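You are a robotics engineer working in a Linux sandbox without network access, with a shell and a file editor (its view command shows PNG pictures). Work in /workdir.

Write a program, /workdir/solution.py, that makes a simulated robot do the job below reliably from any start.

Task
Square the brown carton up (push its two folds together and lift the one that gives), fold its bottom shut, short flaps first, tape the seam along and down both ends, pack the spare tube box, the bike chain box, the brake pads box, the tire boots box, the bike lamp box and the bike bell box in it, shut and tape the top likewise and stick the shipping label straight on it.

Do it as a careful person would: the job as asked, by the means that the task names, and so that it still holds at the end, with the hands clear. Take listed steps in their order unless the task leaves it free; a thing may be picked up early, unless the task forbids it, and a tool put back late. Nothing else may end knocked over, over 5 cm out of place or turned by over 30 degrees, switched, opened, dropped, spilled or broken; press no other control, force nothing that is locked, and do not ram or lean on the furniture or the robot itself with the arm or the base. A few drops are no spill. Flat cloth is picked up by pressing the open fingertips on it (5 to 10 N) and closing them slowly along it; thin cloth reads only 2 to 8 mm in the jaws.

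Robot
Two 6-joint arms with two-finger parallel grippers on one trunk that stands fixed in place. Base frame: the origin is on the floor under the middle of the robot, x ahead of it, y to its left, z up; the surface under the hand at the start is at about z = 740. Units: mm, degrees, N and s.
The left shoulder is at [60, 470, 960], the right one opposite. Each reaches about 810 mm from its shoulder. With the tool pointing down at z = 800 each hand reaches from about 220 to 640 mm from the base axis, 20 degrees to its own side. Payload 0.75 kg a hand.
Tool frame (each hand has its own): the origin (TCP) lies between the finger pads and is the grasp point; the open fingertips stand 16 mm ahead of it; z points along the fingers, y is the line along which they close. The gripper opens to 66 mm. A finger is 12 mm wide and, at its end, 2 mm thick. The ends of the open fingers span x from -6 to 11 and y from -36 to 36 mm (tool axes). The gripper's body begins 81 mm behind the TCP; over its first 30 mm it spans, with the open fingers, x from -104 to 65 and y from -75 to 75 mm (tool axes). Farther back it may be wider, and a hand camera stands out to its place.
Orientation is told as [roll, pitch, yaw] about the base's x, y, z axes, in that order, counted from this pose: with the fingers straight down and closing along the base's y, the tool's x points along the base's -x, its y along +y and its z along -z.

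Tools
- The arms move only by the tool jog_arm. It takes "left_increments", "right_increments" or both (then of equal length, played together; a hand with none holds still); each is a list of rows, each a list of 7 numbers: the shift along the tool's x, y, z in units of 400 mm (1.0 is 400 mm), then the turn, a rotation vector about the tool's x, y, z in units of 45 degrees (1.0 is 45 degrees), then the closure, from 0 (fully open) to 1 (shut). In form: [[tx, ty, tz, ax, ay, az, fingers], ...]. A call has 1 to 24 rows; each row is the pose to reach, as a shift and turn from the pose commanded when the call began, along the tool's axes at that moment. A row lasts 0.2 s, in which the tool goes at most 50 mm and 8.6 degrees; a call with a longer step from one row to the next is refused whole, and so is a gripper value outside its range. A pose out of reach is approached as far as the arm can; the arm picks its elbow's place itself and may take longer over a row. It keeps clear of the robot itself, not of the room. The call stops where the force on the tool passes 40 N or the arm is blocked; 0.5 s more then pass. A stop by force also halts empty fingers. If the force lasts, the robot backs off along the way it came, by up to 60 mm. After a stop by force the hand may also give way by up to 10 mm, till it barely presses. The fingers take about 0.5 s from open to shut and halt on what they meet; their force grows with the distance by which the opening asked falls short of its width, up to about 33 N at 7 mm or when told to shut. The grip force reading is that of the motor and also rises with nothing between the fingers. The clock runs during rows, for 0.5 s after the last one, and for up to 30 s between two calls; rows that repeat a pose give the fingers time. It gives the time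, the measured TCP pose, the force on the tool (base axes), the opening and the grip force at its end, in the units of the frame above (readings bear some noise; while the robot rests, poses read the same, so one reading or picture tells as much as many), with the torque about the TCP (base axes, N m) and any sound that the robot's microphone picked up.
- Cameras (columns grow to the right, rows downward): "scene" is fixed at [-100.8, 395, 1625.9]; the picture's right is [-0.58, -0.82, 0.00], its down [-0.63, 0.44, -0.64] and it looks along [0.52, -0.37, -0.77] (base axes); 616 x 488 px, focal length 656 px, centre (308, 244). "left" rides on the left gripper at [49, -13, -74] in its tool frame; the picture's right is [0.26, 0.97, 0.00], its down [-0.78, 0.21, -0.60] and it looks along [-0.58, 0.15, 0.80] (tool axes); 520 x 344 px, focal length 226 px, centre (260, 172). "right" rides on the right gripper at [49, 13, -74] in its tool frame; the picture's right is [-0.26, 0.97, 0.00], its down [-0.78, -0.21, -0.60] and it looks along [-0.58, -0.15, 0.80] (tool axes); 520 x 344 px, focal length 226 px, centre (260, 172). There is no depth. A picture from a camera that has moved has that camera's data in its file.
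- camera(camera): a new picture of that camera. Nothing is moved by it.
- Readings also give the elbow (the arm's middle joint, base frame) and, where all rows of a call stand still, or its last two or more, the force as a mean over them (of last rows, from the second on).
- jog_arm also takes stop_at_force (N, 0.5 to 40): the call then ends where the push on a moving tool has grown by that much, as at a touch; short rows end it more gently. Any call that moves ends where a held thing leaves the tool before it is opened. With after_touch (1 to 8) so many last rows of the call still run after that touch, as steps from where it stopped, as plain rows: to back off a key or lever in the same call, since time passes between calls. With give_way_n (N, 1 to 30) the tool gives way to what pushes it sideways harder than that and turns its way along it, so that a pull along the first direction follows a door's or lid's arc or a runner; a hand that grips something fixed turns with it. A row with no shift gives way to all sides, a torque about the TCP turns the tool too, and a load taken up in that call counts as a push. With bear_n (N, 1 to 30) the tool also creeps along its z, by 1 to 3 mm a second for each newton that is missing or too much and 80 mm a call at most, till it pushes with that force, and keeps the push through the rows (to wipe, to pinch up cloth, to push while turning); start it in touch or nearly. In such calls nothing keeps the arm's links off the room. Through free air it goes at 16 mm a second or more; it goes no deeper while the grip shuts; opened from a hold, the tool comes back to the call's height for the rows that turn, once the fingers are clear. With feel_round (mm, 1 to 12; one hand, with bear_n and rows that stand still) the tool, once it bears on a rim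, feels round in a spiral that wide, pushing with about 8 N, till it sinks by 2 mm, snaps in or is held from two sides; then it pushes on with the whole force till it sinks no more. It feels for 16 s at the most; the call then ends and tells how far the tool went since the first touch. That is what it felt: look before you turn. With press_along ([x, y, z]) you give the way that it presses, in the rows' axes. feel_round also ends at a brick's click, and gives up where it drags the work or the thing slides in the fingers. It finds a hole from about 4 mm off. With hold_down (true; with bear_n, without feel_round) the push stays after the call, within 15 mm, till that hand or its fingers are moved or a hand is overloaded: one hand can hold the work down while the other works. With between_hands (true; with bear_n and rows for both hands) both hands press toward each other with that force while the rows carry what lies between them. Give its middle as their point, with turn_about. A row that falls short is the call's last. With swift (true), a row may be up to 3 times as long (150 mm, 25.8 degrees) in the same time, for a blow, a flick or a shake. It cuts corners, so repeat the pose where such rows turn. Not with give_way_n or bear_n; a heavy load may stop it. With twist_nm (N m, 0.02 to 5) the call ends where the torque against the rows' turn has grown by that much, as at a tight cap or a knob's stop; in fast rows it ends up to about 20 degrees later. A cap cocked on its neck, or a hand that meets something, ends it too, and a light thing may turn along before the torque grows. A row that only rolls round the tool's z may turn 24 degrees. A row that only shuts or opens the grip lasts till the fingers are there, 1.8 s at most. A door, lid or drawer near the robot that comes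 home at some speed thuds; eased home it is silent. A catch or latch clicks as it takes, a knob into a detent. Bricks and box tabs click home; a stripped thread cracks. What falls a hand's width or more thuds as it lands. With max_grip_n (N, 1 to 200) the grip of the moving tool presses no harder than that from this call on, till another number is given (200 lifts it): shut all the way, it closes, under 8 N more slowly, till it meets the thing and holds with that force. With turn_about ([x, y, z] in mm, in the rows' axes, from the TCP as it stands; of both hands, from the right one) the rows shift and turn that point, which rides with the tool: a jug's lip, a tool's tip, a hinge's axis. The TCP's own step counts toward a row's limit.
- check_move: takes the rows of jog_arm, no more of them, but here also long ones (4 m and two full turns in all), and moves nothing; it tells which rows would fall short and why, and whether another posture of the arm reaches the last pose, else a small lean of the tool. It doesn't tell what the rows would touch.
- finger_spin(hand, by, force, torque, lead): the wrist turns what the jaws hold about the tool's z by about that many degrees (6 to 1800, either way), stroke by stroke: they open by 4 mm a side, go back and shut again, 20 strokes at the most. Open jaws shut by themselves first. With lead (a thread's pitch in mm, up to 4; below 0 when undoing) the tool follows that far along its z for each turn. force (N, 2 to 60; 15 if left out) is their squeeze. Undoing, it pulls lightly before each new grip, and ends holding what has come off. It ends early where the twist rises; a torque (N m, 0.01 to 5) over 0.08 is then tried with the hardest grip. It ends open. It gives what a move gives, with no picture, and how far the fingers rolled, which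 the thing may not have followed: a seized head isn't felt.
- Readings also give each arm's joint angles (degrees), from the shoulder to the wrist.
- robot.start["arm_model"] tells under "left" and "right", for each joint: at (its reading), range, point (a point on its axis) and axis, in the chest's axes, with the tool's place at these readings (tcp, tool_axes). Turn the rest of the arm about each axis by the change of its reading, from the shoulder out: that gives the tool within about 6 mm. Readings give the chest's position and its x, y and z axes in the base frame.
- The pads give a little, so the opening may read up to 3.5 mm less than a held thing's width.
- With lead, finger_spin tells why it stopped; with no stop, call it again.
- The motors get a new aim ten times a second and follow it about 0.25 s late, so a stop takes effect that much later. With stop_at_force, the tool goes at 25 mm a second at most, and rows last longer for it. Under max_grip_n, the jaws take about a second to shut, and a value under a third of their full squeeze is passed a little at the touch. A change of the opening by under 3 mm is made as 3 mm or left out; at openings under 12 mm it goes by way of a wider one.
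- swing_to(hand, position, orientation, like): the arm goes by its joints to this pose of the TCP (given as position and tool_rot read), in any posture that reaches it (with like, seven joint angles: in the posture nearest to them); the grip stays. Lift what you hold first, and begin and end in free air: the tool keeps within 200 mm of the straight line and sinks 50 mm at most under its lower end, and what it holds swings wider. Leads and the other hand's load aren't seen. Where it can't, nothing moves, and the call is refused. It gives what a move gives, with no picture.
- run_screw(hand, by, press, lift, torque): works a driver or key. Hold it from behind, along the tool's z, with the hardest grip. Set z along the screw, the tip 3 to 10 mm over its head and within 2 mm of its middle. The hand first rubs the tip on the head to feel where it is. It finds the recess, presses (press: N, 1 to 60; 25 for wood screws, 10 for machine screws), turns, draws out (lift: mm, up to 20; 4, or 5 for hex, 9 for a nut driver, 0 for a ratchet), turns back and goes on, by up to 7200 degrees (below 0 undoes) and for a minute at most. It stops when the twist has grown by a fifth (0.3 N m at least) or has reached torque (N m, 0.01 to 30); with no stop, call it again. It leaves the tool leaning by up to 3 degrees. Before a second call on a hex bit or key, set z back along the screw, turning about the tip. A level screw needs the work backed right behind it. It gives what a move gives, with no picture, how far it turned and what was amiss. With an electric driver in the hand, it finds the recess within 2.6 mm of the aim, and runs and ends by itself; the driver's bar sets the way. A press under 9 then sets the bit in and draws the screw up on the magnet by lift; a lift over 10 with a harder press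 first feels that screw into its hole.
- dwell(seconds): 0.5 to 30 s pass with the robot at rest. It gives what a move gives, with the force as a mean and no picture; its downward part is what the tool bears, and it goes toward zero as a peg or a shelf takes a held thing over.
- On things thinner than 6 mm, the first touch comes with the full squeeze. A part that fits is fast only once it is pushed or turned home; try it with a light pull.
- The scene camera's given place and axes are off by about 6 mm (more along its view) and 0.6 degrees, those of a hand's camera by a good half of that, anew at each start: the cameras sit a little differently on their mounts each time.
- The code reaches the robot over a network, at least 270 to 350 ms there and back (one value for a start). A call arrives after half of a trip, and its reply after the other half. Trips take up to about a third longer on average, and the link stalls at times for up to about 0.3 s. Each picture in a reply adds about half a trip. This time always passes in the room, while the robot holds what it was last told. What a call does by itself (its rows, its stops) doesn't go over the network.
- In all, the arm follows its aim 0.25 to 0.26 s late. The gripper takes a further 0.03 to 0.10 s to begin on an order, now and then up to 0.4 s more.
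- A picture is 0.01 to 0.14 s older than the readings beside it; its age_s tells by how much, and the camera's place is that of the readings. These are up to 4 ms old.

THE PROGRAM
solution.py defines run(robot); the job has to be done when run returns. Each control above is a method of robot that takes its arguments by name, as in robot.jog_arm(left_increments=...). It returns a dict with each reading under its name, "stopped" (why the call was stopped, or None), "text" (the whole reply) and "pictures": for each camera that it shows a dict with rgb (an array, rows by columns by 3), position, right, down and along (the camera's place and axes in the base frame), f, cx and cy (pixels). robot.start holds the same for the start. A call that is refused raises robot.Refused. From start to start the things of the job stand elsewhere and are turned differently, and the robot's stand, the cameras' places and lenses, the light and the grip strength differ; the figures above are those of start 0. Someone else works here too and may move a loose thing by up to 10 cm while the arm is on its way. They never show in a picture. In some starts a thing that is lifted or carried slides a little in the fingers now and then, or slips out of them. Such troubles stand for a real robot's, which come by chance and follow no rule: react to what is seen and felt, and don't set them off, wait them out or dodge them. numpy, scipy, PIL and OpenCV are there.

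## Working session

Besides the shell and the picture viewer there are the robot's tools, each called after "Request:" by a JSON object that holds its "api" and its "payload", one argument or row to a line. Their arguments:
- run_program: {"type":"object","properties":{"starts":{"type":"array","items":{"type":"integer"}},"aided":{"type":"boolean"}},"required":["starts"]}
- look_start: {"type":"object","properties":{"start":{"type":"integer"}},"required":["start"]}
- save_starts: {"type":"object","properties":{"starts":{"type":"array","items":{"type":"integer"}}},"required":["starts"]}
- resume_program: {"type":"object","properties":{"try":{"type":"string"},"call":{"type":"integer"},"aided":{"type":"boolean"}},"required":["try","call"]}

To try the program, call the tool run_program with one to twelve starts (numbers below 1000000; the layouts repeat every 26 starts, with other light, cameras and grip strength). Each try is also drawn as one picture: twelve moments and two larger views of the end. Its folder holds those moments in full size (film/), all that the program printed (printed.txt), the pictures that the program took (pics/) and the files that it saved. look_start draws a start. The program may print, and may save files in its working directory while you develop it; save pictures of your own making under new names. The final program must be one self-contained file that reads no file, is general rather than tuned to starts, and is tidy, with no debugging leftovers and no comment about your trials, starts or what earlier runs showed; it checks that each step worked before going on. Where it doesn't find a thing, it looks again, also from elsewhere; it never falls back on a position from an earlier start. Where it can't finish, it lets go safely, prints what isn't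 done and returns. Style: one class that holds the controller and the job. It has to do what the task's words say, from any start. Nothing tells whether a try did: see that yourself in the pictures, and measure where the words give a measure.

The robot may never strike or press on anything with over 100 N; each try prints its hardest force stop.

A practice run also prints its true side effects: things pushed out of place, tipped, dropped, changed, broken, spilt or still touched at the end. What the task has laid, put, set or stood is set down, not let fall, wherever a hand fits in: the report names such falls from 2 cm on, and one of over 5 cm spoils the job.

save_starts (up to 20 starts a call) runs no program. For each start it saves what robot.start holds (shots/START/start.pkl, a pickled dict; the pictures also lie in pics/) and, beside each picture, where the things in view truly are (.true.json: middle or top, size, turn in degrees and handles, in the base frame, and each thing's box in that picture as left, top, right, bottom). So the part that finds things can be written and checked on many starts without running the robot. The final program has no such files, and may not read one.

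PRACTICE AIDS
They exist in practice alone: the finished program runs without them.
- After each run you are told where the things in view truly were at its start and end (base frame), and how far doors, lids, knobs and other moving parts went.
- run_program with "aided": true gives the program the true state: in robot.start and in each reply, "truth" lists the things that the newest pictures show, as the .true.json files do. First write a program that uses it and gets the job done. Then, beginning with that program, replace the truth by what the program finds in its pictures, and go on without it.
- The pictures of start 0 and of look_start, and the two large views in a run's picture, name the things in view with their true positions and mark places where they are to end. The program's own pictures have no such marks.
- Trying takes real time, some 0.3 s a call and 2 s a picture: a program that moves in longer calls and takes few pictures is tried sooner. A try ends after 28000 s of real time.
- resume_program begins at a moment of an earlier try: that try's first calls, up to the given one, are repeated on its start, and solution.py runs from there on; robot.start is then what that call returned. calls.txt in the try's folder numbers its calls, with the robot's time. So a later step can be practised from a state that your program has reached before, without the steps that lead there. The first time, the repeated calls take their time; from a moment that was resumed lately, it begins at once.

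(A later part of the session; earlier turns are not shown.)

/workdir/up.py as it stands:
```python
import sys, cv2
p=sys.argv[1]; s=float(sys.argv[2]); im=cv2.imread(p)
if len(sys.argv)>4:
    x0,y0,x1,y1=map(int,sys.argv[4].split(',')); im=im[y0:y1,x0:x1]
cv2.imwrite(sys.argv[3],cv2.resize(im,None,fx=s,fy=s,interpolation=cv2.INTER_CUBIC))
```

View /workdir/v/b.png

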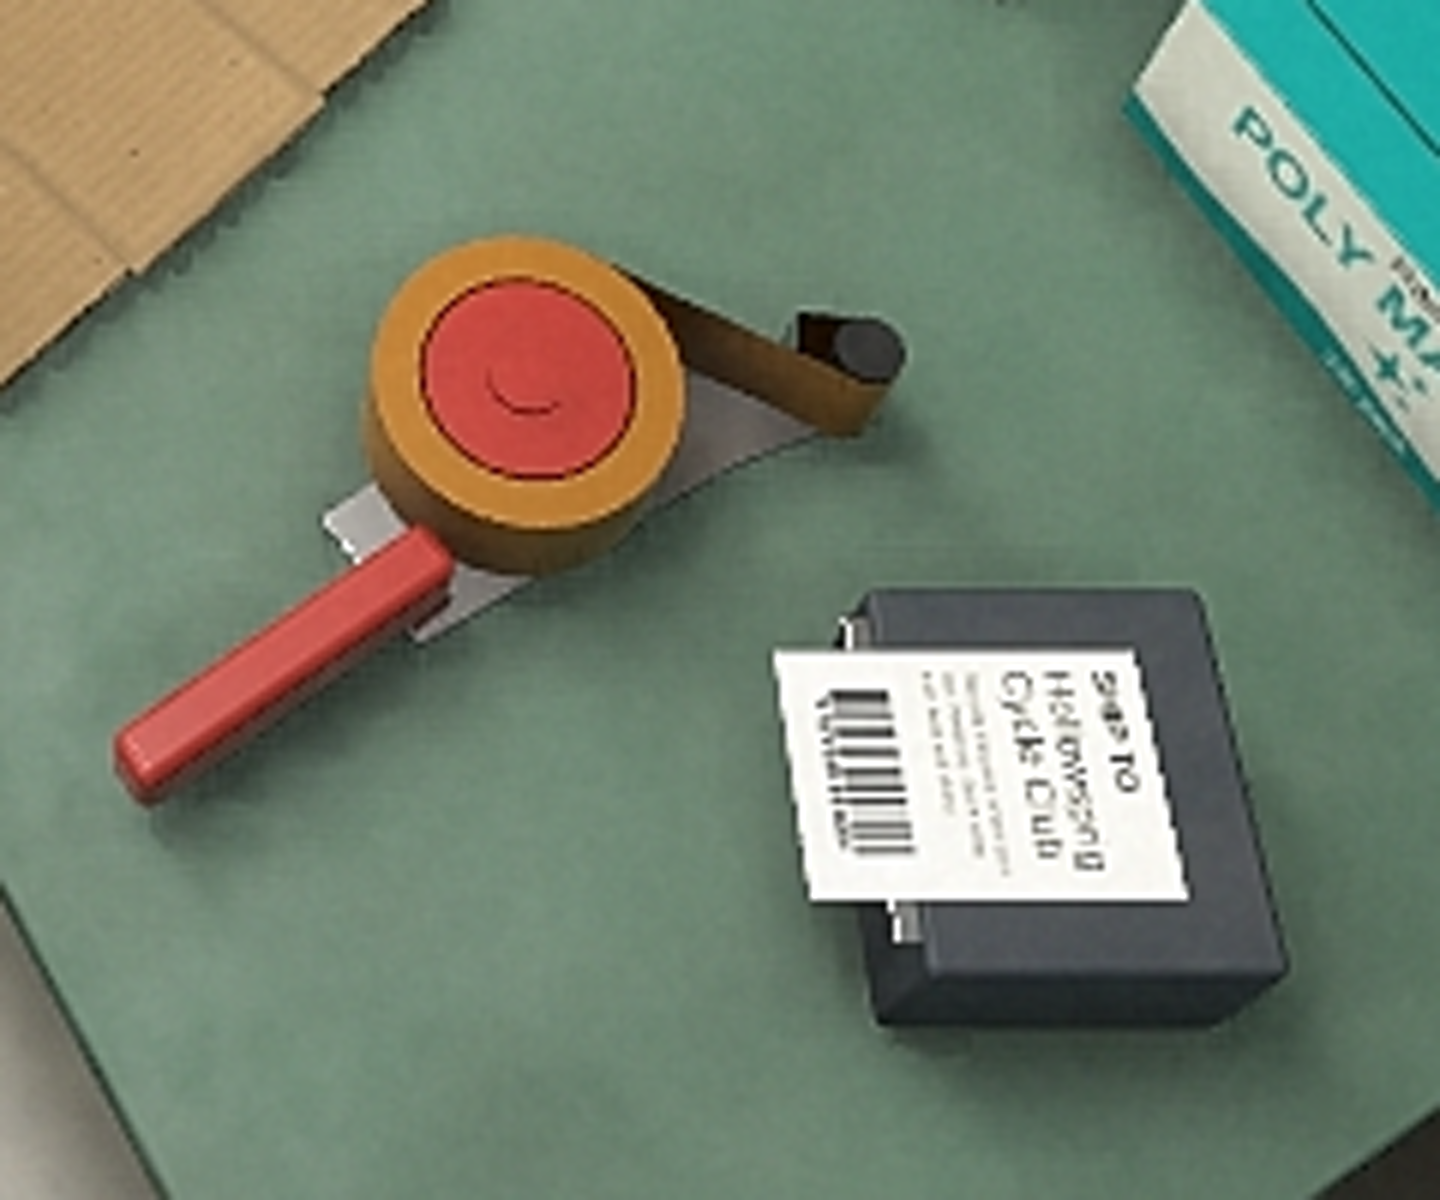

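View /workdir/v/m1.png

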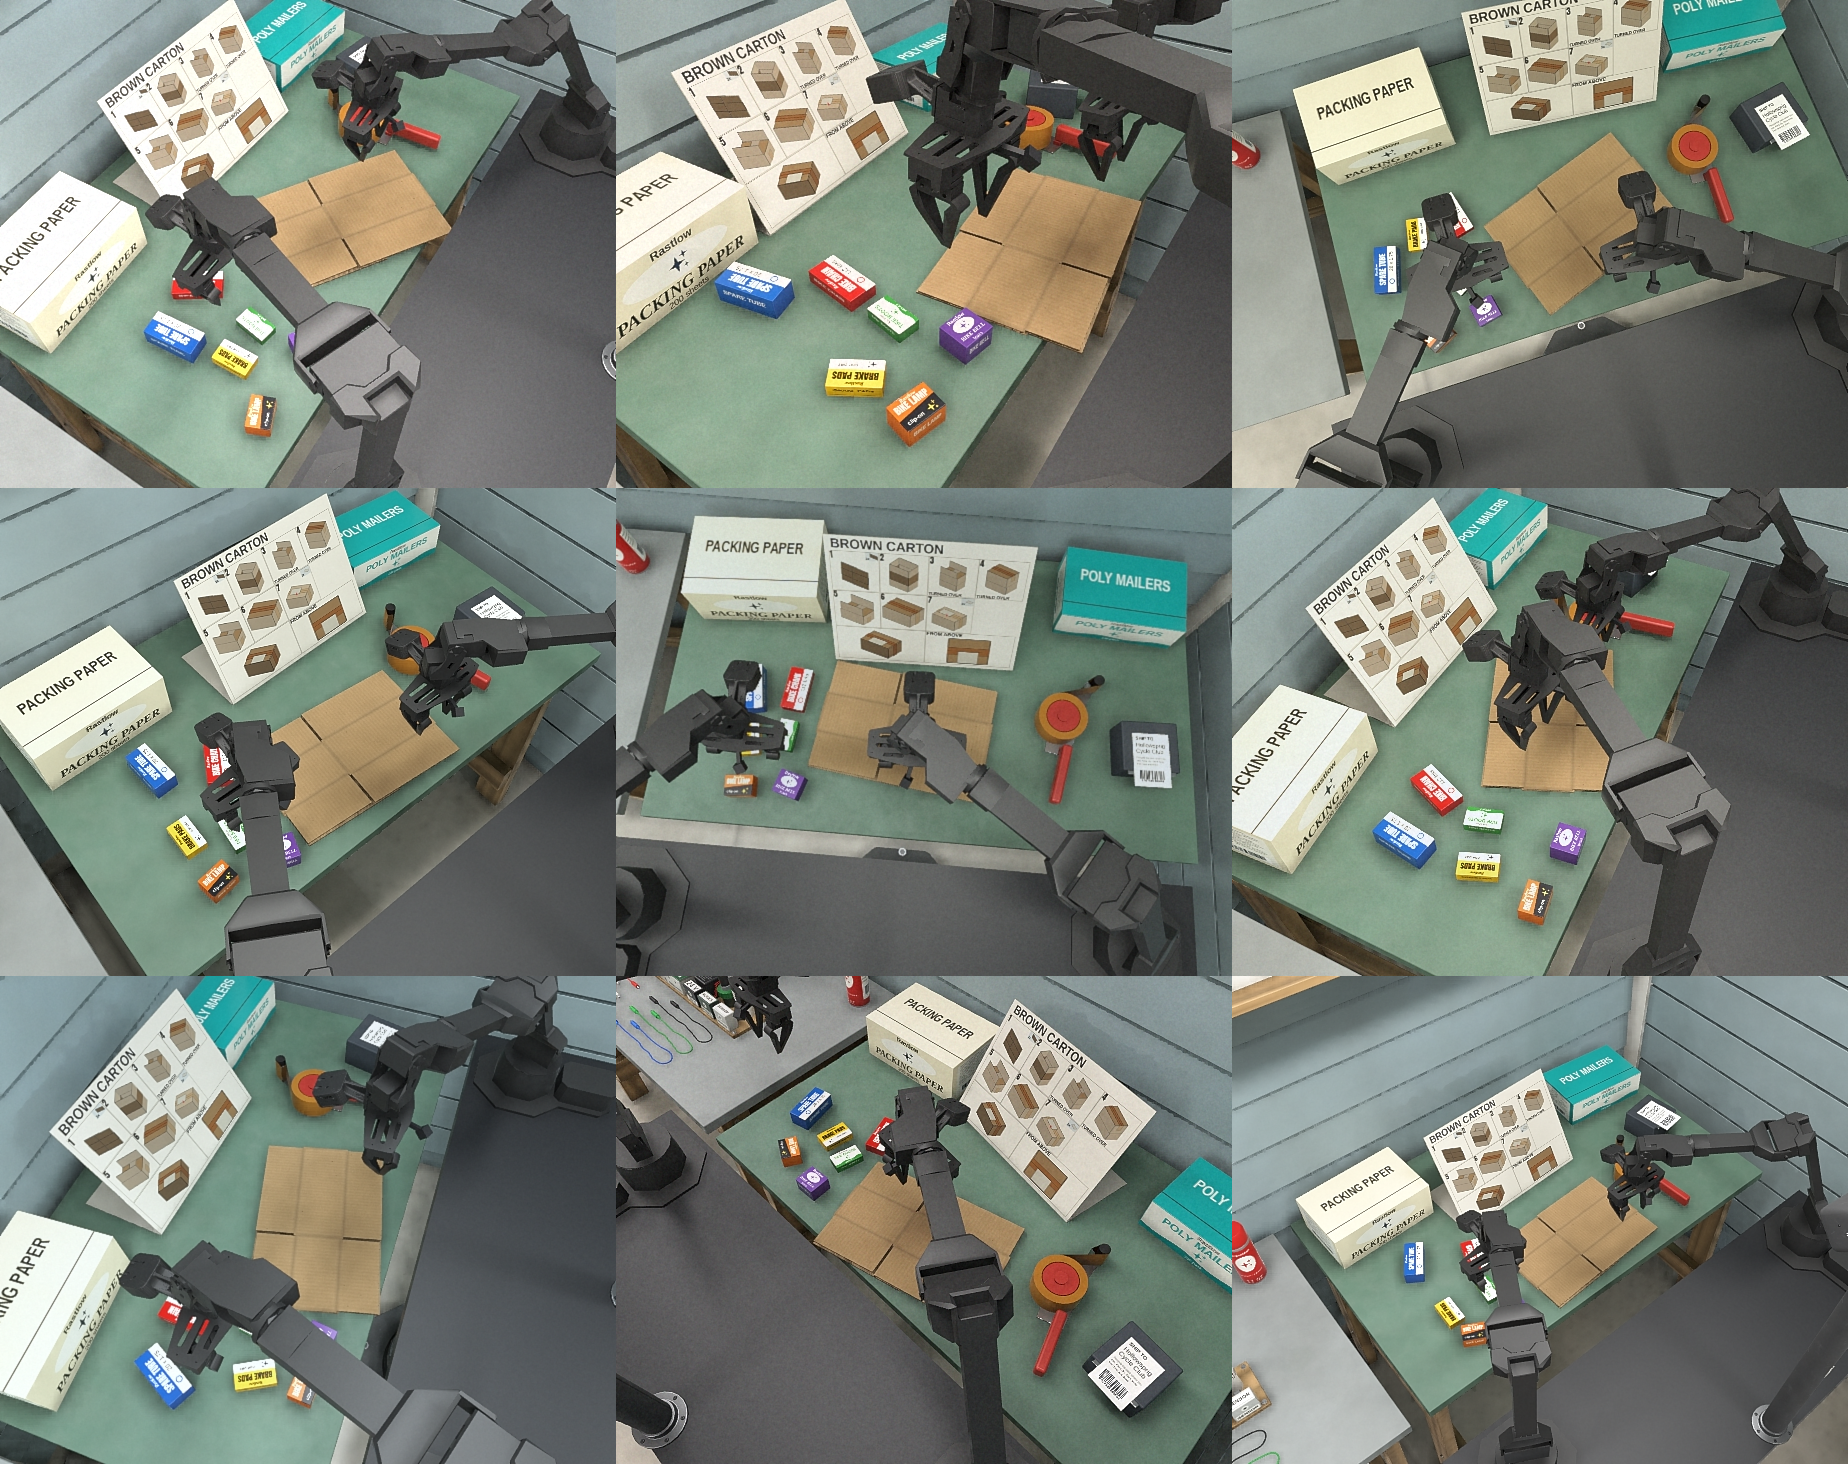

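```bash
cd /workdir; cat > solution.py <<'E'
import time, os, sys, numpy as np
def run(robot):
    print(os.getcwd(), sys.version, [m for m in dir(robot) if not m.startswith('_')])
    print(os.path.exists('/workdir/up.py'))
    print([t['name'] for t in robot.start.get('truth',[])] if isinstance(robot.start.get('truth'),list) else robot.start.get('truth'))
    t=time.time()
    r=robot.jog_arm(right_increments=[[0,-0.1*k,0,0,0,0,0] for k in range(1,7)])
    print(time.time()-t, r['text'], list(r.keys()), list(r.get('pictures',{}).keys()))
    t=time.time()
    r=robot.camera(camera='scene')
    print(time.time()-t, r['text'], list(r.keys()), list(r.get('pictures',{}).keys()))
    print(r.get('truth'))
    t=time.time()
    r=robot.camera(camera='right')
    print(time.time()-t, r['text'], list(r.keys()), list(r.get('pictures',{}).keys()))
    t=time.time()
    r=robot.dwell(seconds=0.5)
    print(time.time()-t, r['text'], list(r.keys()), r.get('truth'))
    t=time.time()
    r=robot.check_move(right_increments=[[0,-0.1*k,0.3*k,0,0,0,0] for k in range(1,7)])
    print(time.time()-t, r)
E
```

```text
(no output)
```

Request:
{"api": "run_program", "payload": {
  "starts": [21],
  "aided": true
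}}

```text
start 21: the program ran to its end; ended at 5 s after 5 calls; force stops 0; side effects: none; picture: runs/004_start21/film.png
truly, at the start (base frame, mm): brown carton middle [405.0, 35.0, 742.0], turned -90.0 degrees; spare tube box middle [535.0, 345.0, 760.0], turned -4.0 degrees; brown carton inside top [360.0, 35.0, 823.0], turned -90.0 degrees; bike chain box middle [525.0, 240.0, 752.0], turned 3.0 degrees; brake pads box middle [410.0, 350.0, 751.0], turned 5.0 degrees; tire boots box middle [405.0, 245.0, 751.0], turned -6.0 degrees; bike lamp box middle [305.0, 345.0, 757.0], turned -86.0 degrees; bike bell box middle [305.0, 240.0, 759.0], turned -95.0 degrees; shipping label middle [490.0, -500.0, 815.0], turned -90.0 degrees; brown carton back bottom flap middle [314.0, -125.0, 751.0], turned to 0.0 degrees (shut 90.0, open 0.0); brown carton back wall middle [405.0, -125.0, 751.0], turned to 178.0 degrees (shut 90.0, open 0.0); brown carton front bottom flap middle [314.0, 35.0, 742.0], turned to 0.0 degrees (shut 90.0, open 0.0); brown carton left bottom flap middle [318.0, 70.0, 748.0], turned to 0.0 degrees (shut 90.0, open 0.0); brown carton back top flap middle [496.0, -125.0, 751.0], turned to 0.0 degrees (shut 90.0, open 0.0); brown carton left wall middle [405.0, 70.0, 748.0], turned to 2.0 degrees (shut 90.0, open 0.0); brown carton front top flap middle [496.0, 35.0, 742.0], turned to 0.0 degrees (shut 90.0, open 0.0)
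truly, at the end (base frame, mm): brown carton middle [405.0, 35.0, 742.0], turned -90.0 degrees; spare tube box middle [535.0, 345.0, 760.0], turned -4.0 degrees; brown carton inside top [360.0, 35.0, 823.0], turned -90.0 degrees; bike chain box middle [525.0, 240.0, 752.0], turned 3.0 degrees; brake pads box middle [410.0, 350.0, 751.0], turned 5.0 degrees; tire boots box middle [405.0, 245.0, 751.0], turned -6.0 degrees; bike lamp box middle [305.0, 345.0, 757.0], turned -86.0 degrees; bike bell box middle [305.0, 240.0, 759.0], turned -95.0 degrees; shipping label middle [490.0, -500.0, 815.0], turned -90.0 degrees; red tape gun middle [439.0, -351.0, 769.0], turned 10.0 degrees; brown carton right bottom flap middle [318.0, -160.0, 745.0], turned to -0.0 degrees (shut 90.0, open 0.0); brown carton right wall middle [405.0, -160.0, 745.0], turned to 2.0 degrees (shut 90.0, open 0.0); brown carton back bottom flap middle [314.0, -125.0, 751.0], turned to 0.0 degrees (shut 90.0, open 0.0); brown carton back wall middle [405.0, -125.0, 751.0], turned to 178.0 degrees (shut 90.0, open 0.0); label feeder middle [516.0, -500.0, 777.0], turned -90.0 degrees; brown carton back top flap middle [496.0, -125.0, 751.0], turned to 0.0 degrees (shut 90.0, open 0.0)
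truly, parts that move: brown carton back bottom flap turns from 90 (shut) to 0 (open) degrees: 0 at the start, 0 to 0 on the way, 0 at the end; brown carton back wall turns from 90 (shut) to 0 (open) degrees: 178 at the start, 178 to 178 on the way, 178 at the end; brown carton front bottom flap turns from 90 (shut) to 0 (open) degrees: 0 at the start, 0 to 0 on the way, 0 at the end; brown carton left bottom flap turns from 90 (shut) to 0 (open) degrees: 0 at the start, 0 to 0 on the way, 0 at the end; brown carton back top flap turns from 90 (shut) to 0 (open) degrees: 0 at the start, 0 to 0 on the way, 0 at the end; brown carton left wall turns from 90 (shut) to 0 (open) degrees: 2 at the start, 2 to 2 on the way, 2 at the end; brown carton front top flap turns from 90 (shut) to 0 (open) degrees: 0 at the start, 0 to 0 on the way, 0 at the end; brown carton left top flap turns from 90 (shut) to 0 (open) degrees: 0 at the start, 0 to 0 on the way, 0 at the end
me': 'spare tube box', 'centre': [535.0, 345.0, 760.0], 'size': [105.0, 50.0, 40.0], 'yaw': -4.0, 'tilt': 0, 'foot_top_z': [740.0, 780.0]}, {'name': 'brown carton inside', 'top': [360.0, 35.0, 823.0], 'size': [218.0, 148.0], 'yaw': -90.0}, {'name': 'bike chain box', 'centre': [525.0, 240.0, 752.0], 'size': [100.0, 52.0, 24.0], 'yaw': 3.0, 'tilt': 0, 'foot_top_z': [740.0, 764.0]}, {'name': 'brake pads box', 'centre': [410.0, 350.0, 751.0], 'size': [75.0, 45.0, 22.0], 'yaw': 5.0, 'tilt': 0, 'foot_top_z': [740.0, 762.0]}, {'name': 'tire boots box', 'centre': [405.0, 245.0, 751.0], 'size': [70.0, 40.0, 22.0], 'yaw': -6.0, 'tilt': 0, 'foot_top_z': [740.0, 762.0]}, {'name': 'bike lamp box', 'centre': [305.0, 345.0, 757.0], 'size': [60.0, 45.0, 35.0], 'yaw': -86.0, 'tilt': 0, 'foot_top_z': [740.0, 775.0]}, {'name': 'bike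 bell box', 'centre': [305.0, 240.0, 759.0], 'size': [55.0, 52.0, 38.0], 'yaw': -95.0, 'tilt': 0, 'foot_top_z': [740.0, 778.0]}, {'name': 'shipping label', 'centre': [490.0, -500.0, 815.0], 'size': [76.0, 114.0, 0.0], 'yaw': -90.0, 'tilt': 0, 'foot_top_z': [814.0, 816.0]}, {'name': 'red tape gun', 'centre': [439.0, -351.0, 769.0], 'size': [307.0, 125.0, 58.0], 'yaw': 10.0, 'tilt': 0, 'foot_top_z': [740.0, 798.0], 'handles': [[350.0, -384.0, 769.0]]}, {'name': 'brown carton right bottom flap', 'centre': [318.0, -160.0, 745.0], 'handles': [[285.0, -134.0, 744.0]], 'moves': 'turns', 'axis': [0.0, 1.0, -0.03], 'pivot': [358.0, -160.0, 745.0], 'now': -0.0, 'shut_open': [90.0, 0.0]}, {'name': 'brown carton right wall', 'centre': [405.0, -160.0, 745.0], 'moves': 'turns', 'axis': [-1.0, 0.0, 0.0], 'pivot': [405.0, -80.0, 743.0], 'now': 2.0, 'shut_open': [90.0, 0.0]}, {'name': 'brown carton back bottom flap', 'centre': [314.0, -125.0, 751.0], 'handles': [[281.0, -162.0, 751.0]], 'moves': 'turns', 'axis': [0.0, -1.0, 0.0], 'pivot': [354.0, -125.0, 751.0], 'now': 0.0, 'shut_open': [90.0, 0.0]}, {'name': 'brown carton back wall', 'centre': [405.0, -125.0, 751.0], 'moves': 'turns', 'axis': [-1.0, 0.0, 0.0], 'pivot': [405.0, -240.0, 749.0], 'now': 178.0, 'shut_open': [90.0, 0.0]}, {'name': 'label feeder', 'centre': [516.0, -500.0, 777.0], 'size': [120.0, 118.0, 75.0], 'yaw': -90.0, 'tilt': 0, 'foot_top_z': [740.0, 815.0]}, {'name': 'brown carton back top flap', 'centre': [496.0, -125.0, 751.0], 'handles': [[529.0, -125.0, 751.0]], 'moves': 'turns', 'axis': [0.0, 1.0, 0.0], 'pivot': [456.0, -125.0, 751.0], 'now': 0.0, 'shut_open': [90.0, 0.0]}], 'pictures': {}}
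```

```bash
cd /workdir; ls -R runs/004_start21; cut -c1-900 runs/004_start21/printed.txt; cat runs/004_start21/calls.txt | cut -c1-300
```

```text
runs/004_start21:
calls.txt
film
film.png
pics
printed.txt
solution.py

runs/004_start21/film:
00_0s.png
01_0s.png
02_0s.png
03_2s.png
04_2s.png
05_2s.png
06_2s.png
07_2s.png
08_2s.png
09_5s.png
10_5s.png
11_5s.png

runs/004_start21/pics:
000_left.json
000_left.png
000_right.json
000_right.png
000_scene.json
000_scene.png
002_scene.json
002_scene.png
003_right.json
003_right.png
/workdir/runs/004_start21 3.13.15 (main, Aug  5 2026, 12:25:43) [GCC 15.3.0] ['Refused', 'start']
True
['brown carton', 'spare tube box', 'brown carton inside', 'bike chain box', 'brake pads box', 'tire boots box', 'bike lamp box', 'bike bell box', 'shipping label', 'brown carton back bottom flap', 'brown carton back wall', 'brown carton front bottom flap', 'brown carton left bottom flap', 'brown carton back top flap', 'brown carton left wall', 'brown carton front top flap']
1.3108282089233398 t: 1.9
left_position: [411.9, 286.9, 1060.1]
left_tool_rot: [0.2, 0.9, -0.1]
left_wrist_force: [-1.7, 0.6, -1.4]
left_ft_torque: [-0.07, -0.23, 0.0]
left_finger_gap: 66.1
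left_gripper_force: 0.0
left_joint angles: [27.4, 7.8, 0.0, 80.1, 0.2, 93.0, 27.2]
left_elbow: [149.1, 424.1, 1249.2]
right_position: [344.2, -321.4, 1023.1]
right_tool_rot: [-0.5, 0.7, 0.1]
right_wrist_force: [7.6, 4.0, 2.6]
right_ft_torque: [-0.19, 0.18, -0.01]
right_finger_gap: 66.1
right_gripper_force: 0.0
right_joint angles: [27.7, -6.2, 0.0, 104.2, -0.2, 82.9, 27.5]
right_elbow: [83.9, -458.0, 1265.0]
right joints allow a turn about the tool's z of: [140.0, -200.0]
chest position: [0.1, -0.2, 960.0]
chest axes: [[1.0, 0.0, 0.0], [0.0, 1.0, 0.0], [0.0, 0.0, 1.0]] ['stopped', 'text', 't', 'left_position', 'left_tool_rot', 'left_wrist_force', 'left_ft_torque', 'left_finger_gap', 'left_gripper_force', 'left_joint angles', 'left_elbow', 'right_position', 'right_tool_rot', 'right_wrist_force', 'right_ft_torque', 'right_finger_gap', 'right_gripper_force', 'right_joint angles', 'right_elbow', "right joints allow a turn about the tool's z of", 'chest position', 'chest axes', 'truth', 'pictures'] []
0.7250845432281494 taken ['stopped', 'text', 'taken', 'truth', 'pictures'] ['scene']
[{'name': 'brown carton', 'centre': [405.0, 35.0, 742.0], 'size': [230.0, 101.0, 4.0], 'yaw': -90.0, 'tilt': 0, 'foot_top_z': [740.0, 743.0]}, {'name': 'spare tube box', 'centre': [535.0, 345.0, 760.0], 'size': [105.0, 50.0, 40.0], 'yaw': -4.0, 'tilt': 0, 'foot_top_z': [740.0, 780.0]}, {'name': 'brown carton inside', 'top': [360.0, 35.0, 823.0], 'size': [218.0, 148.0], 'yaw': -90.0}, {'name': 'bike chain box', 'centre': [525.0, 240.0, 752.0], 'size': [100.0, 52.0, 24.0], 'yaw': 3.0, 'tilt': 0, 'foot_top_z': [740.0, 764.0]}, {'name': 'brake pads box', 'centre': [410.0, 350.0, 751.0], 'size': [75.0, 45.0, 22.0], 'yaw': 5.0, 'tilt': 0, 'foot_top_z': [740.0, 762.0]}, {'name': 'tire boots box', 'centre':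 [405.0, 245.0, 751.0], 'size': [70.0, 40.0, 22.0], 'yaw': -6.0, 'tilt': 0, 'foot_top_z': [740.0, 762.0]}, {'name': 'bike lamp box', 'centre': [305.0, 345.0, 757.0], 'size': [60.0, 45.0, 35.0]
0.6475331783294678 taken ['stopped', 'text', 'taken', 'truth', 'pictures'] ['right']
0.9296479225158691 t: 4.1
left_position: [411.9, 287.0, 1060.1]
left_tool_rot: [0.2, 0.9, -0.1]
left_wrist_force: [-0.4, 0.7, -1.7]
left_mean force: [-1.13, 0.32, -1.29]
left_ft_torque: [-0.03, -0.27, 0.01]
left_finger_gap: 66.1
left_gripper_force: 0.1
left_joint angles: [27.4, 7.8, 0.0, 80.1, 0.2, 93.0, 27.2]
left_elbow: [149.1, 424.1, 1249.2]
right_position: [343.8, -321.4, 1022.8]
right_tool_rot: [-0.5, 0.7, 0.2]
right_wrist_force: [8.5, 5.6, 3.5]
right_mean force: [8.44, 4.25, 2.66]
right_ft_torque: [-0.19, 0.14, -0.03]
right_finger_gap: 66.1
right_gripper_force: 0.1
right_joint angles: [27.7, -6.2, 0.0, 104.3, -0.1, 82.8, 27.5]
right_elbow: [83.9, -458.0, 1265.0]
chest position: [0.1, -0.2, 960.0]
chest axes: [[1.0, 0.0, 0.0], [0.0, 1.0, 0.0], [0.0, 0.0, 1.0]] ['stopped', 'text', 't', 'left_position', 'left_tool_rot', 'left_wrist_force', 'left_mean force', 'left_ft_torque', 'left_finger_gap', 'left_gripper_force', 'left_joint angles', 'left_elbow', 'right_position', 'right_tool_rot', 'right_wrist_force', 'right_mean force', 'right_ft_torque', 'right_finger_gap', 'right_gripper_force', 'right_joint angles', 'right_elbow', 'chest position', 'chest axes', 'truth', 'pictures'] [{'name': 'brown carton', 'centre': [405.0, 35.0, 742.0], 'size': [230.0, 101.0, 4.0], 'yaw': -90.0, 'tilt': 0, 'foot_top_z': [740.0, 743.0]}, {'name': 'spare tube box', 'centre': [535.0, 345.0, 760.0], 'size': [105.0, 50.0, 40.0], 'yaw': -4.0, 'tilt': 0, 'foot_top_z': [740.0, 780.0]}, {'name': 'brown carton inside', 'top':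 [360.0, 35.0, 823.0], 'size': [218.0, 148.0], 'yaw': -90.0}, {'name': 'bike chain box', '
0.26622986793518066 {'stopped': None, 'text': 'right hand would fall short: row 5, 6 (row 5: joint 2 at its end (1 is at the shoulder); short by 82.0 mm and 0.0 degrees; no clear posture reaches the last pose from here)', 'right hand would fall short': 'row 5, 6 (row 5: joint 2 at its end (1 is at the shoulder); short by 82.0 mm and 0.0 degrees; no clear posture reaches the last pose from here)', 'truth': [{'name': 'brown carton', 'centre': [405.0, 35.0, 742.0], 'size': [230.0, 101.0, 4.0], 'yaw': -90.0, 'tilt': 0, 'foot_top_z': [740.0, 743.0]}, {'name': 'spare tube box', 'centre': [535.0, 345.0, 760.0], 'size': [105.0, 50.0, 40.0], 'yaw': -4.0, 'tilt': 0, 'foot_top_z': [740.0, 780.0]}, {'name': 'brown carton inside', 'top': [360.0, 35.0, 823.0], 'size': [218.0, 148.0], 'yaw': -90.0}, {'name': 'bike chain box', 'centre': [525.0, 240.0, 752.0], 'size': [100.0, 52.0, 24.0], 'yaw': 3.0, 'ti
1 1.9 s jog_arm
2 2.2 s camera
3 2.7 s camera
4 4.1 s dwell
5 4.4 s check_move
```

```bash
cd /workdir; cat > kin.py <<'E'
import numpy as np
from scipy.spatial.transform import Rotation as Rot
np.set_printoptions(precision=1, suppress=True, linewidth=160)
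def rx(a): return Rot.from_euler('x',a,degrees=True).as_matrix()
def ry(a): return Rot.from_euler('y',a,degrees=True).as_matrix()
def rz(a): return Rot.from_euler('z',a,degrees=True).as_matrix()
DOWN=np.diag([-1.,1.,-1.])
def pose(p,R=np.eye(3)):
    T=np.eye(4); T[:3,:3]=R; T[:3,3]=p; return T
def unit(v):
    v=np.asarray(v,float); return v/np.linalg.norm(v)
def axes(z,x=None,y=None):
    z=unit(z)
    if x is not None:
        y=unit(np.cross(z,x)); return np.c_[np.cross(y,z),y,z]
    x=unit(np.cross(y,z)); return np.c_[x,np.cross(z,x),z]
def rpy(r): return Rot.from_euler('xyz',r,degrees=True).as_matrix()@DOWN
def fk(side,q,frames=False):
    s=1 if side=='right' else -1
    q=[v for i,v in enumerate(q) if len(q)==6 or i!=2]
    sh=np.array([60,-470*s,960.])
    R1=rz(s*q[0]); R2=R1@ry(q[1]); el=sh+R2@[59.6,0,300]
    R3=R2@ry(q[2]); wr=el+R3@[0,0,300]
    R4=R3@rz(s*q[3]); R5=R4@ry(q[4]); R6=R5@rz(s*q[5])
    T=pose(wr+R6@[0,0,199.7],R6)
    if frames: return T,(sh,el,wr),(R1,R2,R3,R4,R5,R6)
    return T
LIM=np.array([[-175,175],[-104,70],[2,178],[-175,175],[-105,126],[-175,175.]])
def ik(side,T):
    s=1 if side=='right' else -1
    w=T[:3,3]-199.7*T[:3,2]-[60,-470*s,960]
    a=np.degrees(np.arctan2(w[1],w[0])); r=np.hypot(w[0],w[1]); d=np.hypot(r,w[2]); l=np.hypot(59.6,300)
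    if d>l+300-1: return []
    o=np.degrees(np.arctan2(59.6,300))
    up=np.degrees(np.arctan2(r,w[2])-np.arccos((l*l+d*d-9e4)/(2*l*d)))
    bend=180-np.degrees(np.arccos((l*l+9e4-d*d)/(2*l*300)))
    q2=up-o; q3=bend+o
    M=(rz(a)@ry(q2+q3)).T@T[:3,:3]
    b=np.degrees(np.arccos(np.clip(M[2,2],-1,1))); p=np.degrees(np.arctan2(M[1,2],M[0,2])); t=np.degrees(np.arctan2(M[2,1],-M[2,0]))
    wrap=lambda x:(x+180)%360-180
    return [np.array([s*a,q2,q3,s*p,b,s*t]),np.array([s*a,q2,q3,wrap(s*p+180),-b,wrap(s*t+180)])]
def margin(q): return np.min(np.minimum(q-LIM[:,0],LIM[:,1]-q))
if __name__=='__main__':
    import pickle
    for i in range(4):
        d=pickle.load(open(f'shots/{i}/start.pkl','rb'))
        for s in ('left','right'):
            T=fk(s,d[s+'_joint angles']); print(T[:3,3]-d[s+'_position'], np.degrees(Rot.from_matrix(T[:3,:3].T@rpy(d[s+'_tool_rot'])).as_rotvec()), ik(s,T)[0])
E
python3 kin.py
cat > dev.py <<'E'
import json, pickle, time, os, numpy as np
from kin import *
SIDES=('left','right')
def rotvec(R): return np.degrees(Rot.from_matrix(R).as_rotvec())
def blend(A,B,u):
    return pose(A[:3,3]+u*(B[:3,3]-A[:3,3]),A[:3,:3]@Rot.from_rotvec(u*rotvec(A[:3,:3].T@B[:3,:3]),degrees=True).as_matrix())
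class Dev:
    def __init__(s,robot,state=None):
        s.robot=robot; s.r=robot.start; s.n=0; s.truth={}; s.logf=open('log.txt','a'); s.shots=[]
        s.note(robot.start)
        if 'left_position' not in s.r: s.call('dwell',seconds=0.5)
        s.cmd={h:s.at(h) for h in SIDES}; s.grip={h:0. for h in SIDES}
        if state:
            st=pickle.load(open(state,'rb')); s.cmd=st['cmd']; s.grip=st['grip']
    def save(s,name):
        pickle.dump(dict(cmd=s.cmd,grip=s.grip),open(name+'.pkl','wb')); s.log('saved',name,'after call',s.n)
    def log(s,*a): print(*a,file=s.logf,flush=True)
    def note(s,r):
        if 'left_position' in r: s.r=r
        for t in r.get('truth',[]): s.truth[t['name']]=t
    def call(s,name,**k):
        r=getattr(s.robot,name)(**k); s.n+=1; s.note(r); return r
    def at(s,h): return pose(s.r[h+'_position'],rpy(s.r[h+'_tool_rot']))
    def force(s,h): return np.array(s.r[h+'_wrist_force'])
    def shot(s,cam,tag=''):
        r=s.call('camera',camera=cam); p=r['pictures'][cam]
        pickle.dump(dict(pic=p,r={k:v for k,v in s.r.items() if k not in('pictures','truth')},truth=r.get('truth'),cam=cam,tag=tag,cmd=s.cmd),open('shot_%03d_%s.pkl'%(s.n,cam),'wb'))
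        s.log('  shot',s.n,cam,tag); return p
    def angles(s):
        return ' '.join('%s=%d'%(''.join(w[0] if w!='back' else 'k' for w in n.split()[2:]),t['now']) for n,t in sorted(s.truth.items()) if 'now' in t)
    def thing(s,n):
        t=s.truth.get(n); return None if not t else (t['centre'],t.get('yaw'),t.get('tilt'),t.get('foot_top_z'),t.get('handles'))
    def status(s,h):
        A=s.at(h);C=s.cmd[h]
        return '%s p%s e%s r%s F%s T%s gap %.1f gf %.0f q%s'%(h[0],A[:3,3].round(),A[:3,3]-C[:3,3],rotvec(A[:3,:3]@C[:3,:3].T),s.force(h),np.round(np.array(s.r[h+'_ft_torque'])*10,1),s.r[h+'_finger_gap'],s.r[h+'_gripper_force'],np.delete(np.round(s.r[h+'_joint angles']).astype(int),2))
    def go(s,left=None,right=None,v=35,w=7,gl=None,gr=None,hold=0,tag='',**opt):
        way={h:(list(t) if isinstance(t,list) else [t]) for h,t in (('left',left),('right',right)) if t is not None}
        for h,g in (('left',gl),('right',gr)):
            if g is not None:
                s.grip[h]=g; way.setdefault(h,[s.cmd[h]])
        m=max(len(x) for x in way.values())
        for h in way: way[h]=[s.cmd[h]]+way[h]+[way[h][-1]]*(m-len(way[h]))
        rows={h:[] for h in way}
        for i in range(m):
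            n=max(max(np.linalg.norm(x[i+1][:3,3]-x[i][:3,3])/v,np.linalg.norm(rotvec(x[i][:3,:3].T@x[i+1][:3,:3]))/w) for x in way.values())
            n=max(1,int(np.ceil(n-1e-6)))
            for h,x in way.items(): rows[h]+=[blend(x[i],x[i+1],(k+1)/n) for k in range(n)]
        for h in rows: rows[h]+=[rows[h][-1]]*hold
        N=len(next(iter(rows.values())))
        for a in range(0,N,24):
            k={}
            for h in rows:
                I=np.linalg.inv(s.cmd[h]); out=[]
                for T in rows[h][a:a+24]:
                    D=I@T; out.append([*map(float,D[:3,3]/400),*map(float,rotvec(D[:3,:3])/45),float(s.grip[h])])
                k[h+'_increments']=out
            r=s.call('jog_arm',**k,**opt)
            for h in rows: s.cmd[h]=rows[h][a:a+24][-1]
            s.log('#%d t%.1f %s'%(s.n,r['t'],tag),'STOP '+str(r['stopped']) if r['stopped'] else '',s.extra(r))
            for h in rows: s.log('    ',s.status(h))
            if r['stopped'] or opt.get('bear_n') or opt.get('give_way_n'):
                for h in rows: s.cmd[h]=s.at(h)
            if r['stopped']: break
        return r
    def extra(s,r):
        return {k:v for k,v in r.items() if k not in('stopped','text','t','truth','pictures') and not k.startswith(('left_','right_','chest')) and 'joints allow' not in k} or ''
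    def swing(s,h,T,like=None):
        k=dict(hand=h,position=[float(x) for x in T[:3,3]],orientation=[float(x) for x in Rot.from_matrix(T[:3,:3]@DOWN).as_euler('xyz',degrees=True)])
        if like is not None: k['like']=[float(x) for x in np.insert(like,2,0)]
        r=s.call('swing_to',**k); s.cmd[h]=T
        s.log('#%d t%.1f swing'%(s.n,r['t']),r['stopped'] or '',s.extra(r)); s.log('    ',s.status(h)); return r
def shift(T,d): 
    T=T.copy(); T[:3,3]+=d; return T
def turn(T,R,c=None):
    c=T[:3,3] if c is None else np.asarray(c,float)
    return pose(c+R@(T[:3,3]-c),R@T[:3,:3])
CAM={'left':pose([49,-13,-74],np.array([[0.26,0.97,0],[-0.78,0.21,-0.6],[-0.58,0.15,0.8]]).T),'right':pose([49,13,-74],np.array([[-0.26,0.97,0],[-0.78,-0.21,-0.6],[-0.58,-0.15,0.8]]).T)}
E
cat > solution.py <<'E'
import sys; sys.path.insert(0,'/workdir')
from dev import *
def run(robot):
    d=Dev(robot)
    d.go(left=pose([330,400,1050],DOWN),right=pose([400,-330,1000],ry(20)@DOWN)); d.shot('right'); d.shot('left')
    d.go(right=pose([500,-340,880],ry(25)@DOWN)); d.shot('right')
    d.go(right=pose([560,-370,850],ry(30)@DOWN)); d.shot('right')
    d.go(right=pose([540,-290,840],rz(-70)@DOWN)); d.shot('right')
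    d.go(right=pose([540,-390,860],rz(70)@DOWN)); d.shot('right')
    d.go(right=pose([420,-350,860],ry(25)@DOWN)); d.shot('right'); d.shot('scene')
    d.go(right=pose([430,-500,870],ry(10)@DOWN)); d.shot('right')
    d.go(right=pose([400,-100,950],ry(25)@DOWN)); d.shot('right')
    d.go(right=pose([560,0,950],ry(-30)@DOWN)); d.shot('right')
    d.go(right=pose([400,-200,1000],DOWN)); d.shot('right')
E
cat > mont.py <<'E'
import sys,cv2,glob,numpy as np
out=sys.argv[1]; cols=int(sys.argv[2]); sc=float(sys.argv[3]); fs=sys.argv[4:]
ims=[]
for f in fs:
    im=cv2.imread(f)
    if 'left' in f or 'right' in f: im=im[::-1,::-1].copy()
    im=cv2.resize(im,None,fx=sc,fy=sc,interpolation=cv2.INTER_CUBIC if sc>1 else cv2.INTER_AREA)
    cv2.putText(im,f.split('/')[-1][:-4],(3,14),0,0.5,(0,255,255),1); ims.append(im)
H=max(i.shape[0] for i in ims);W=max(i.shape[1] for i in ims)
ims=[cv2.copyMakeBorder(i,0,H-i.shape[0],0,W-i.shape[1],0) for i in ims]
while len(ims)%cols: ims.append(np.zeros_like(ims[0]))
cv2.imwrite(out,np.vstack([np.hstack(ims[i:i+cols]) for i in range(0,len(ims),cols)]))
E
```

```text
[-0.4  0.3  0. ] [-0.  -0.1 -0.1] [25.   0.  88.3  0.1 92.8 24.9]
[-0.4 -0.2 -0. ] [-0.  -0.1  0.1] [61.8 23.8 62.8  0.1 94.4 61.5]
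[-0.2 -0.4  0.1] [-0.  -0.  -0.1] [ 28.9  -6.4 103.9  -0.   83.3  28.7]
[ 0.3  0.1 -0.1] [ 0.  -0.1  0. ] [ 56.   36.8  43.6   0.2 100.7  55.7]
[-0.2 -0.2  0.2] [-0.1 -0.  -0.1] [32.2 -0.  87.4  0.1 93.4 32.1]
[-0.   0.2  0.2] [ 0.1 -0.1  0.1] [55.8 35.5 45.9 -0.  99.6 55.6]
[-0.1 -0.1  0. ] [ 0.  -0.1 -0.1] [39.2  1.3 86.1  0.  93.6 38.9]
[ 0.3 -0.  -0.1] [ 0.  -0.1 -0. ] [ 62.4  29.2  48.8   0.  103.   62.2]
```

Request:
{"api": "run_program", "payload": {
  "starts": [21],
  "aided": true
}}

```text
start 21: the program ran to its end; ended at 31 s after 22 calls; force stops 0; side effects: none; picture: runs/005_start21/film.png
truly, at the start (base frame, mm): brown carton middle [405.0, 35.0, 742.0], turned -90.0 degrees; spare tube box middle [535.0, 345.0, 760.0], turned -4.0 degrees; brown carton inside top [360.0, 35.0, 823.0], turned -90.0 degrees; bike chain box middle [525.0, 240.0, 752.0], turned 3.0 degrees; brake pads box middle [410.0, 350.0, 751.0], turned 5.0 degrees; tire boots box middle [405.0, 245.0, 751.0], turned -6.0 degrees; bike lamp box middle [305.0, 345.0, 757.0], turned -86.0 degrees; bike bell box middle [305.0, 240.0, 759.0], turned -95.0 degrees; shipping label middle [490.0, -500.0, 815.0], turned -90.0 degrees; brown carton back bottom flap middle [314.0, -125.0, 751.0], turned to 0.0 degrees (shut 90.0, open 0.0); brown carton back wall middle [405.0, -125.0, 751.0], turned to 178.0 degrees (shut 90.0, open 0.0); brown carton front bottom flap middle [314.0, 35.0, 742.0], turned to 0.0 degrees (shut 90.0, open 0.0); brown carton left bottom flap middle [318.0, 70.0, 748.0], turned to 0.0 degrees (shut 90.0, open 0.0); brown carton back top flap middle [496.0, -125.0, 751.0], turned to 0.0 degrees (shut 90.0, open 0.0); brown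 carton left wall middle [405.0, 70.0, 748.0], turned to 2.0 degrees (shut 90.0, open 0.0); brown carton front top flap middle [496.0, 35.0, 742.0], turned to 0.0 degrees (shut 90.0, open 0.0)
truly, at the end (base frame, mm): brown carton middle [405.0, 35.0, 742.0], turned -90.0 degrees; spare tube box middle [535.0, 345.0, 760.0], turned -4.0 degrees; brown carton inside top [360.0, 35.0, 823.0], turned -90.0 degrees; bike chain box middle [525.0, 240.0, 752.0], turned 3.0 degrees; brake pads box middle [410.0, 350.0, 751.0], turned 5.0 degrees; tire boots box middle [405.0, 245.0, 751.0], turned -6.0 degrees; bike lamp box middle [305.0, 345.0, 757.0], turned -86.0 degrees; bike bell box middle [305.0, 240.0, 759.0], turned -95.0 degrees; shipping label middle [490.0, -500.0, 815.0], turned -90.0 degrees; red tape gun middle [439.0, -351.0, 769.0], turned 10.0 degrees; brown carton back bottom flap middle [314.0, -125.0, 751.0], turned to 0.0 degrees (shut 90.0, open 0.0); brown carton back wall middle [405.0, -125.0, 751.0], turned to 178.0 degrees (shut 90.0, open 0.0); brown carton back top flap middle [496.0, -125.0, 751.0], turned to 0.0 degrees (shut 90.0, open 0.0); label feeder middle [516.0, -500.0, 777.0], turned -90.0 degrees; brown carton left bottom flap middle [318.0, 70.0, 748.0], turned to 0.0 degrees (shut 90.0, open 0.0)
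truly, parts that move: brown carton back bottom flap turns from 90 (shut) to 0 (open) degrees: 0 at the start, 0 to 0 on the way, 0 at the end; brown carton back wall turns from 90 (shut) to 0 (open) degrees: 178 at the start, 178 to 178 on the way, 178 at the end; brown carton front bottom flap turns from 90 (shut) to 0 (open) degrees: 0 at the start, 0 to 0 on the way, 0 at the end; brown carton left bottom flap turns from 90 (shut) to 0 (open) degrees: 0 at the start, 0 to 0 on the way, 0 at the end; brown carton back top flap turns from 90 (shut) to 0 (open) degrees: 0 at the start, 0 to 0 on the way, 0 at the end; brown carton left wall turns from 90 (shut) to 0 (open) degrees: 2 at the start, 2 to 2 on the way, 2 at the end; brown carton front top flap turns from 90 (shut) to 0 (open) degrees: 0 at the start, 0 to 0 on the way, 0 at the end; brown carton right wall turns from 90 (shut) to 0 (open) degrees: 2 at the start, 2 to 2 on the way, 2 at the end
```

```bash
cd /workdir; R=runs/005_start21; cat $R/log.txt; python3 mont.py v/a.png 3 1.15 $(ls $R/pics/*right.png | tail -n +2 | head -9)
```

```text
#1 t2.3   
     l p[ 331.  400. 1049.] e[ 1.2 -0.2 -0.9] r[-0.1  0.4 -0.2] F[ 7.2 -3.3  3.3] T[1.6 2.7 0.3] gap 66.1 gf 0 q[ 14 -15 108   0  87  14]
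     r p[ 402. -328. 1001.] e[1.8 1.5 0.9] r[ 0.8 -0.3 -0.4] F[4.8 1.6 1.5] T[ 1.2 -1.7 -0.6] gap 66.1 gf 0 q[ 19  15  84   7 100  19]
  shot 2 right 
  shot 3 left 
#4 t5.0   
     r p[ 498. -338.  879.] e[-2.3  2.1 -0.7] r[0.5 0.3 0. ] F[-13.3  -2.7  -1.8] T[ 0.8 -2.  -0.9] gap 66.1 gf 0 q[ 14  43  62   6 100  14]
  shot 5 right 
#6 t7.2   {'right hand out of reach, approached as far as the arm can': 'row 3 (row 3: joint 2 at its end (1 is at the shoulder); short by 8.0 mm and 1.0 degrees)'}
     r p[ 554. -364.  851.] e[-6.   5.6  1.2] r[ 0.8 -0.4  0.2] F[-7.8 -1.1  1.7] T[-0.3 -2.3  0. ] gap 66.1 gf 0 q[ 10  70  16   6 123  12]
  shot 7 right 
#8 t10.8   
     r p[ 532. -285.  833.] e[-8.5  5.2 -7.4] r[0.3 0.7 0.3] F[15.4  6.2 -3.5] T[-0.2  2.3 -0.3] gap 66.1 gf 0 q[21 39 75  1 66 91]
  shot 9 right 
#10 t16.1   
     r p[ 532. -384.  853.] e[-7.8  6.2 -7.4] r[ 0.6  0.6 -0.1] F[14.1  1.4 -2. ] T[-1.3  2.3  0.5] gap 66.1 gf 0 q[ 10  32  83   1  65 -60]
  shot 11 right 
#12 t19.6   
     r p[ 415. -345.  855.] e[-4.7  5.4 -4.6] r[0.5 0.2 0.2] F[10.6  2.8 -3.8] T[ 0.2 -2.6 -0.1] gap 66.1 gf 0 q[16 30 91  7 83 13]
  shot 13 right 
  shot 14 scene 
#15 t22.3   
     r p[ 423. -493.  863.] e[-7.   7.2 -6.9] r[ 1.1  0.5 -0.3] F[10.3 -1.2 -2.3] T[ 1.1  2.1 -0.7] gap 66.1 gf 0 q[ -4  18 106   0  67  -4]
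  shot 16 right 
#17 t26.0   
     r p[392. -96. 954.] e[-8.1  4.3  4.2] r[ 0.2 -0.7  0.2] F[-12.8 -11.2  -3.7] T[ 0.3 -1.9 -0.1] gap 66.1 gf 0 q[ 42  46  41  17 110  45]
  shot 18 right 
#19 t27.9   {'right hand out of reach, approached as far as the arm can': 'row 3 (row 3: the arm is stretched; short by 14.0 mm and 3.0 degrees)'}
     r p[441. -66. 954.] e[-119.   -66.2    4. ] r[ 0.1 37.6  0. ] F[-7.7 -8.  -0.3] T[-1.   2.3  0.3] gap 66.1 gf 0 q[ 45  57  18   6 110  46]
  shot 20 right 
#21 t30.8   {'right hand out of reach, approached as far as the arm can': 'row 8 (row 8: joint 5 at its end (1 is at the shoulder); short by 7.0 mm and 1.0 degrees)'}
     r p[ 352. -261. 1078.] e[-48.5 -60.8  78.3] r[ 0.1 36.7 -0.4] F[12.3  6.5  2.8] T[ 0.2 -2.2 -1. ] gap 66.1 gf 0 q[ 27  21  66  20 126  34]
  shot 22 right 
```

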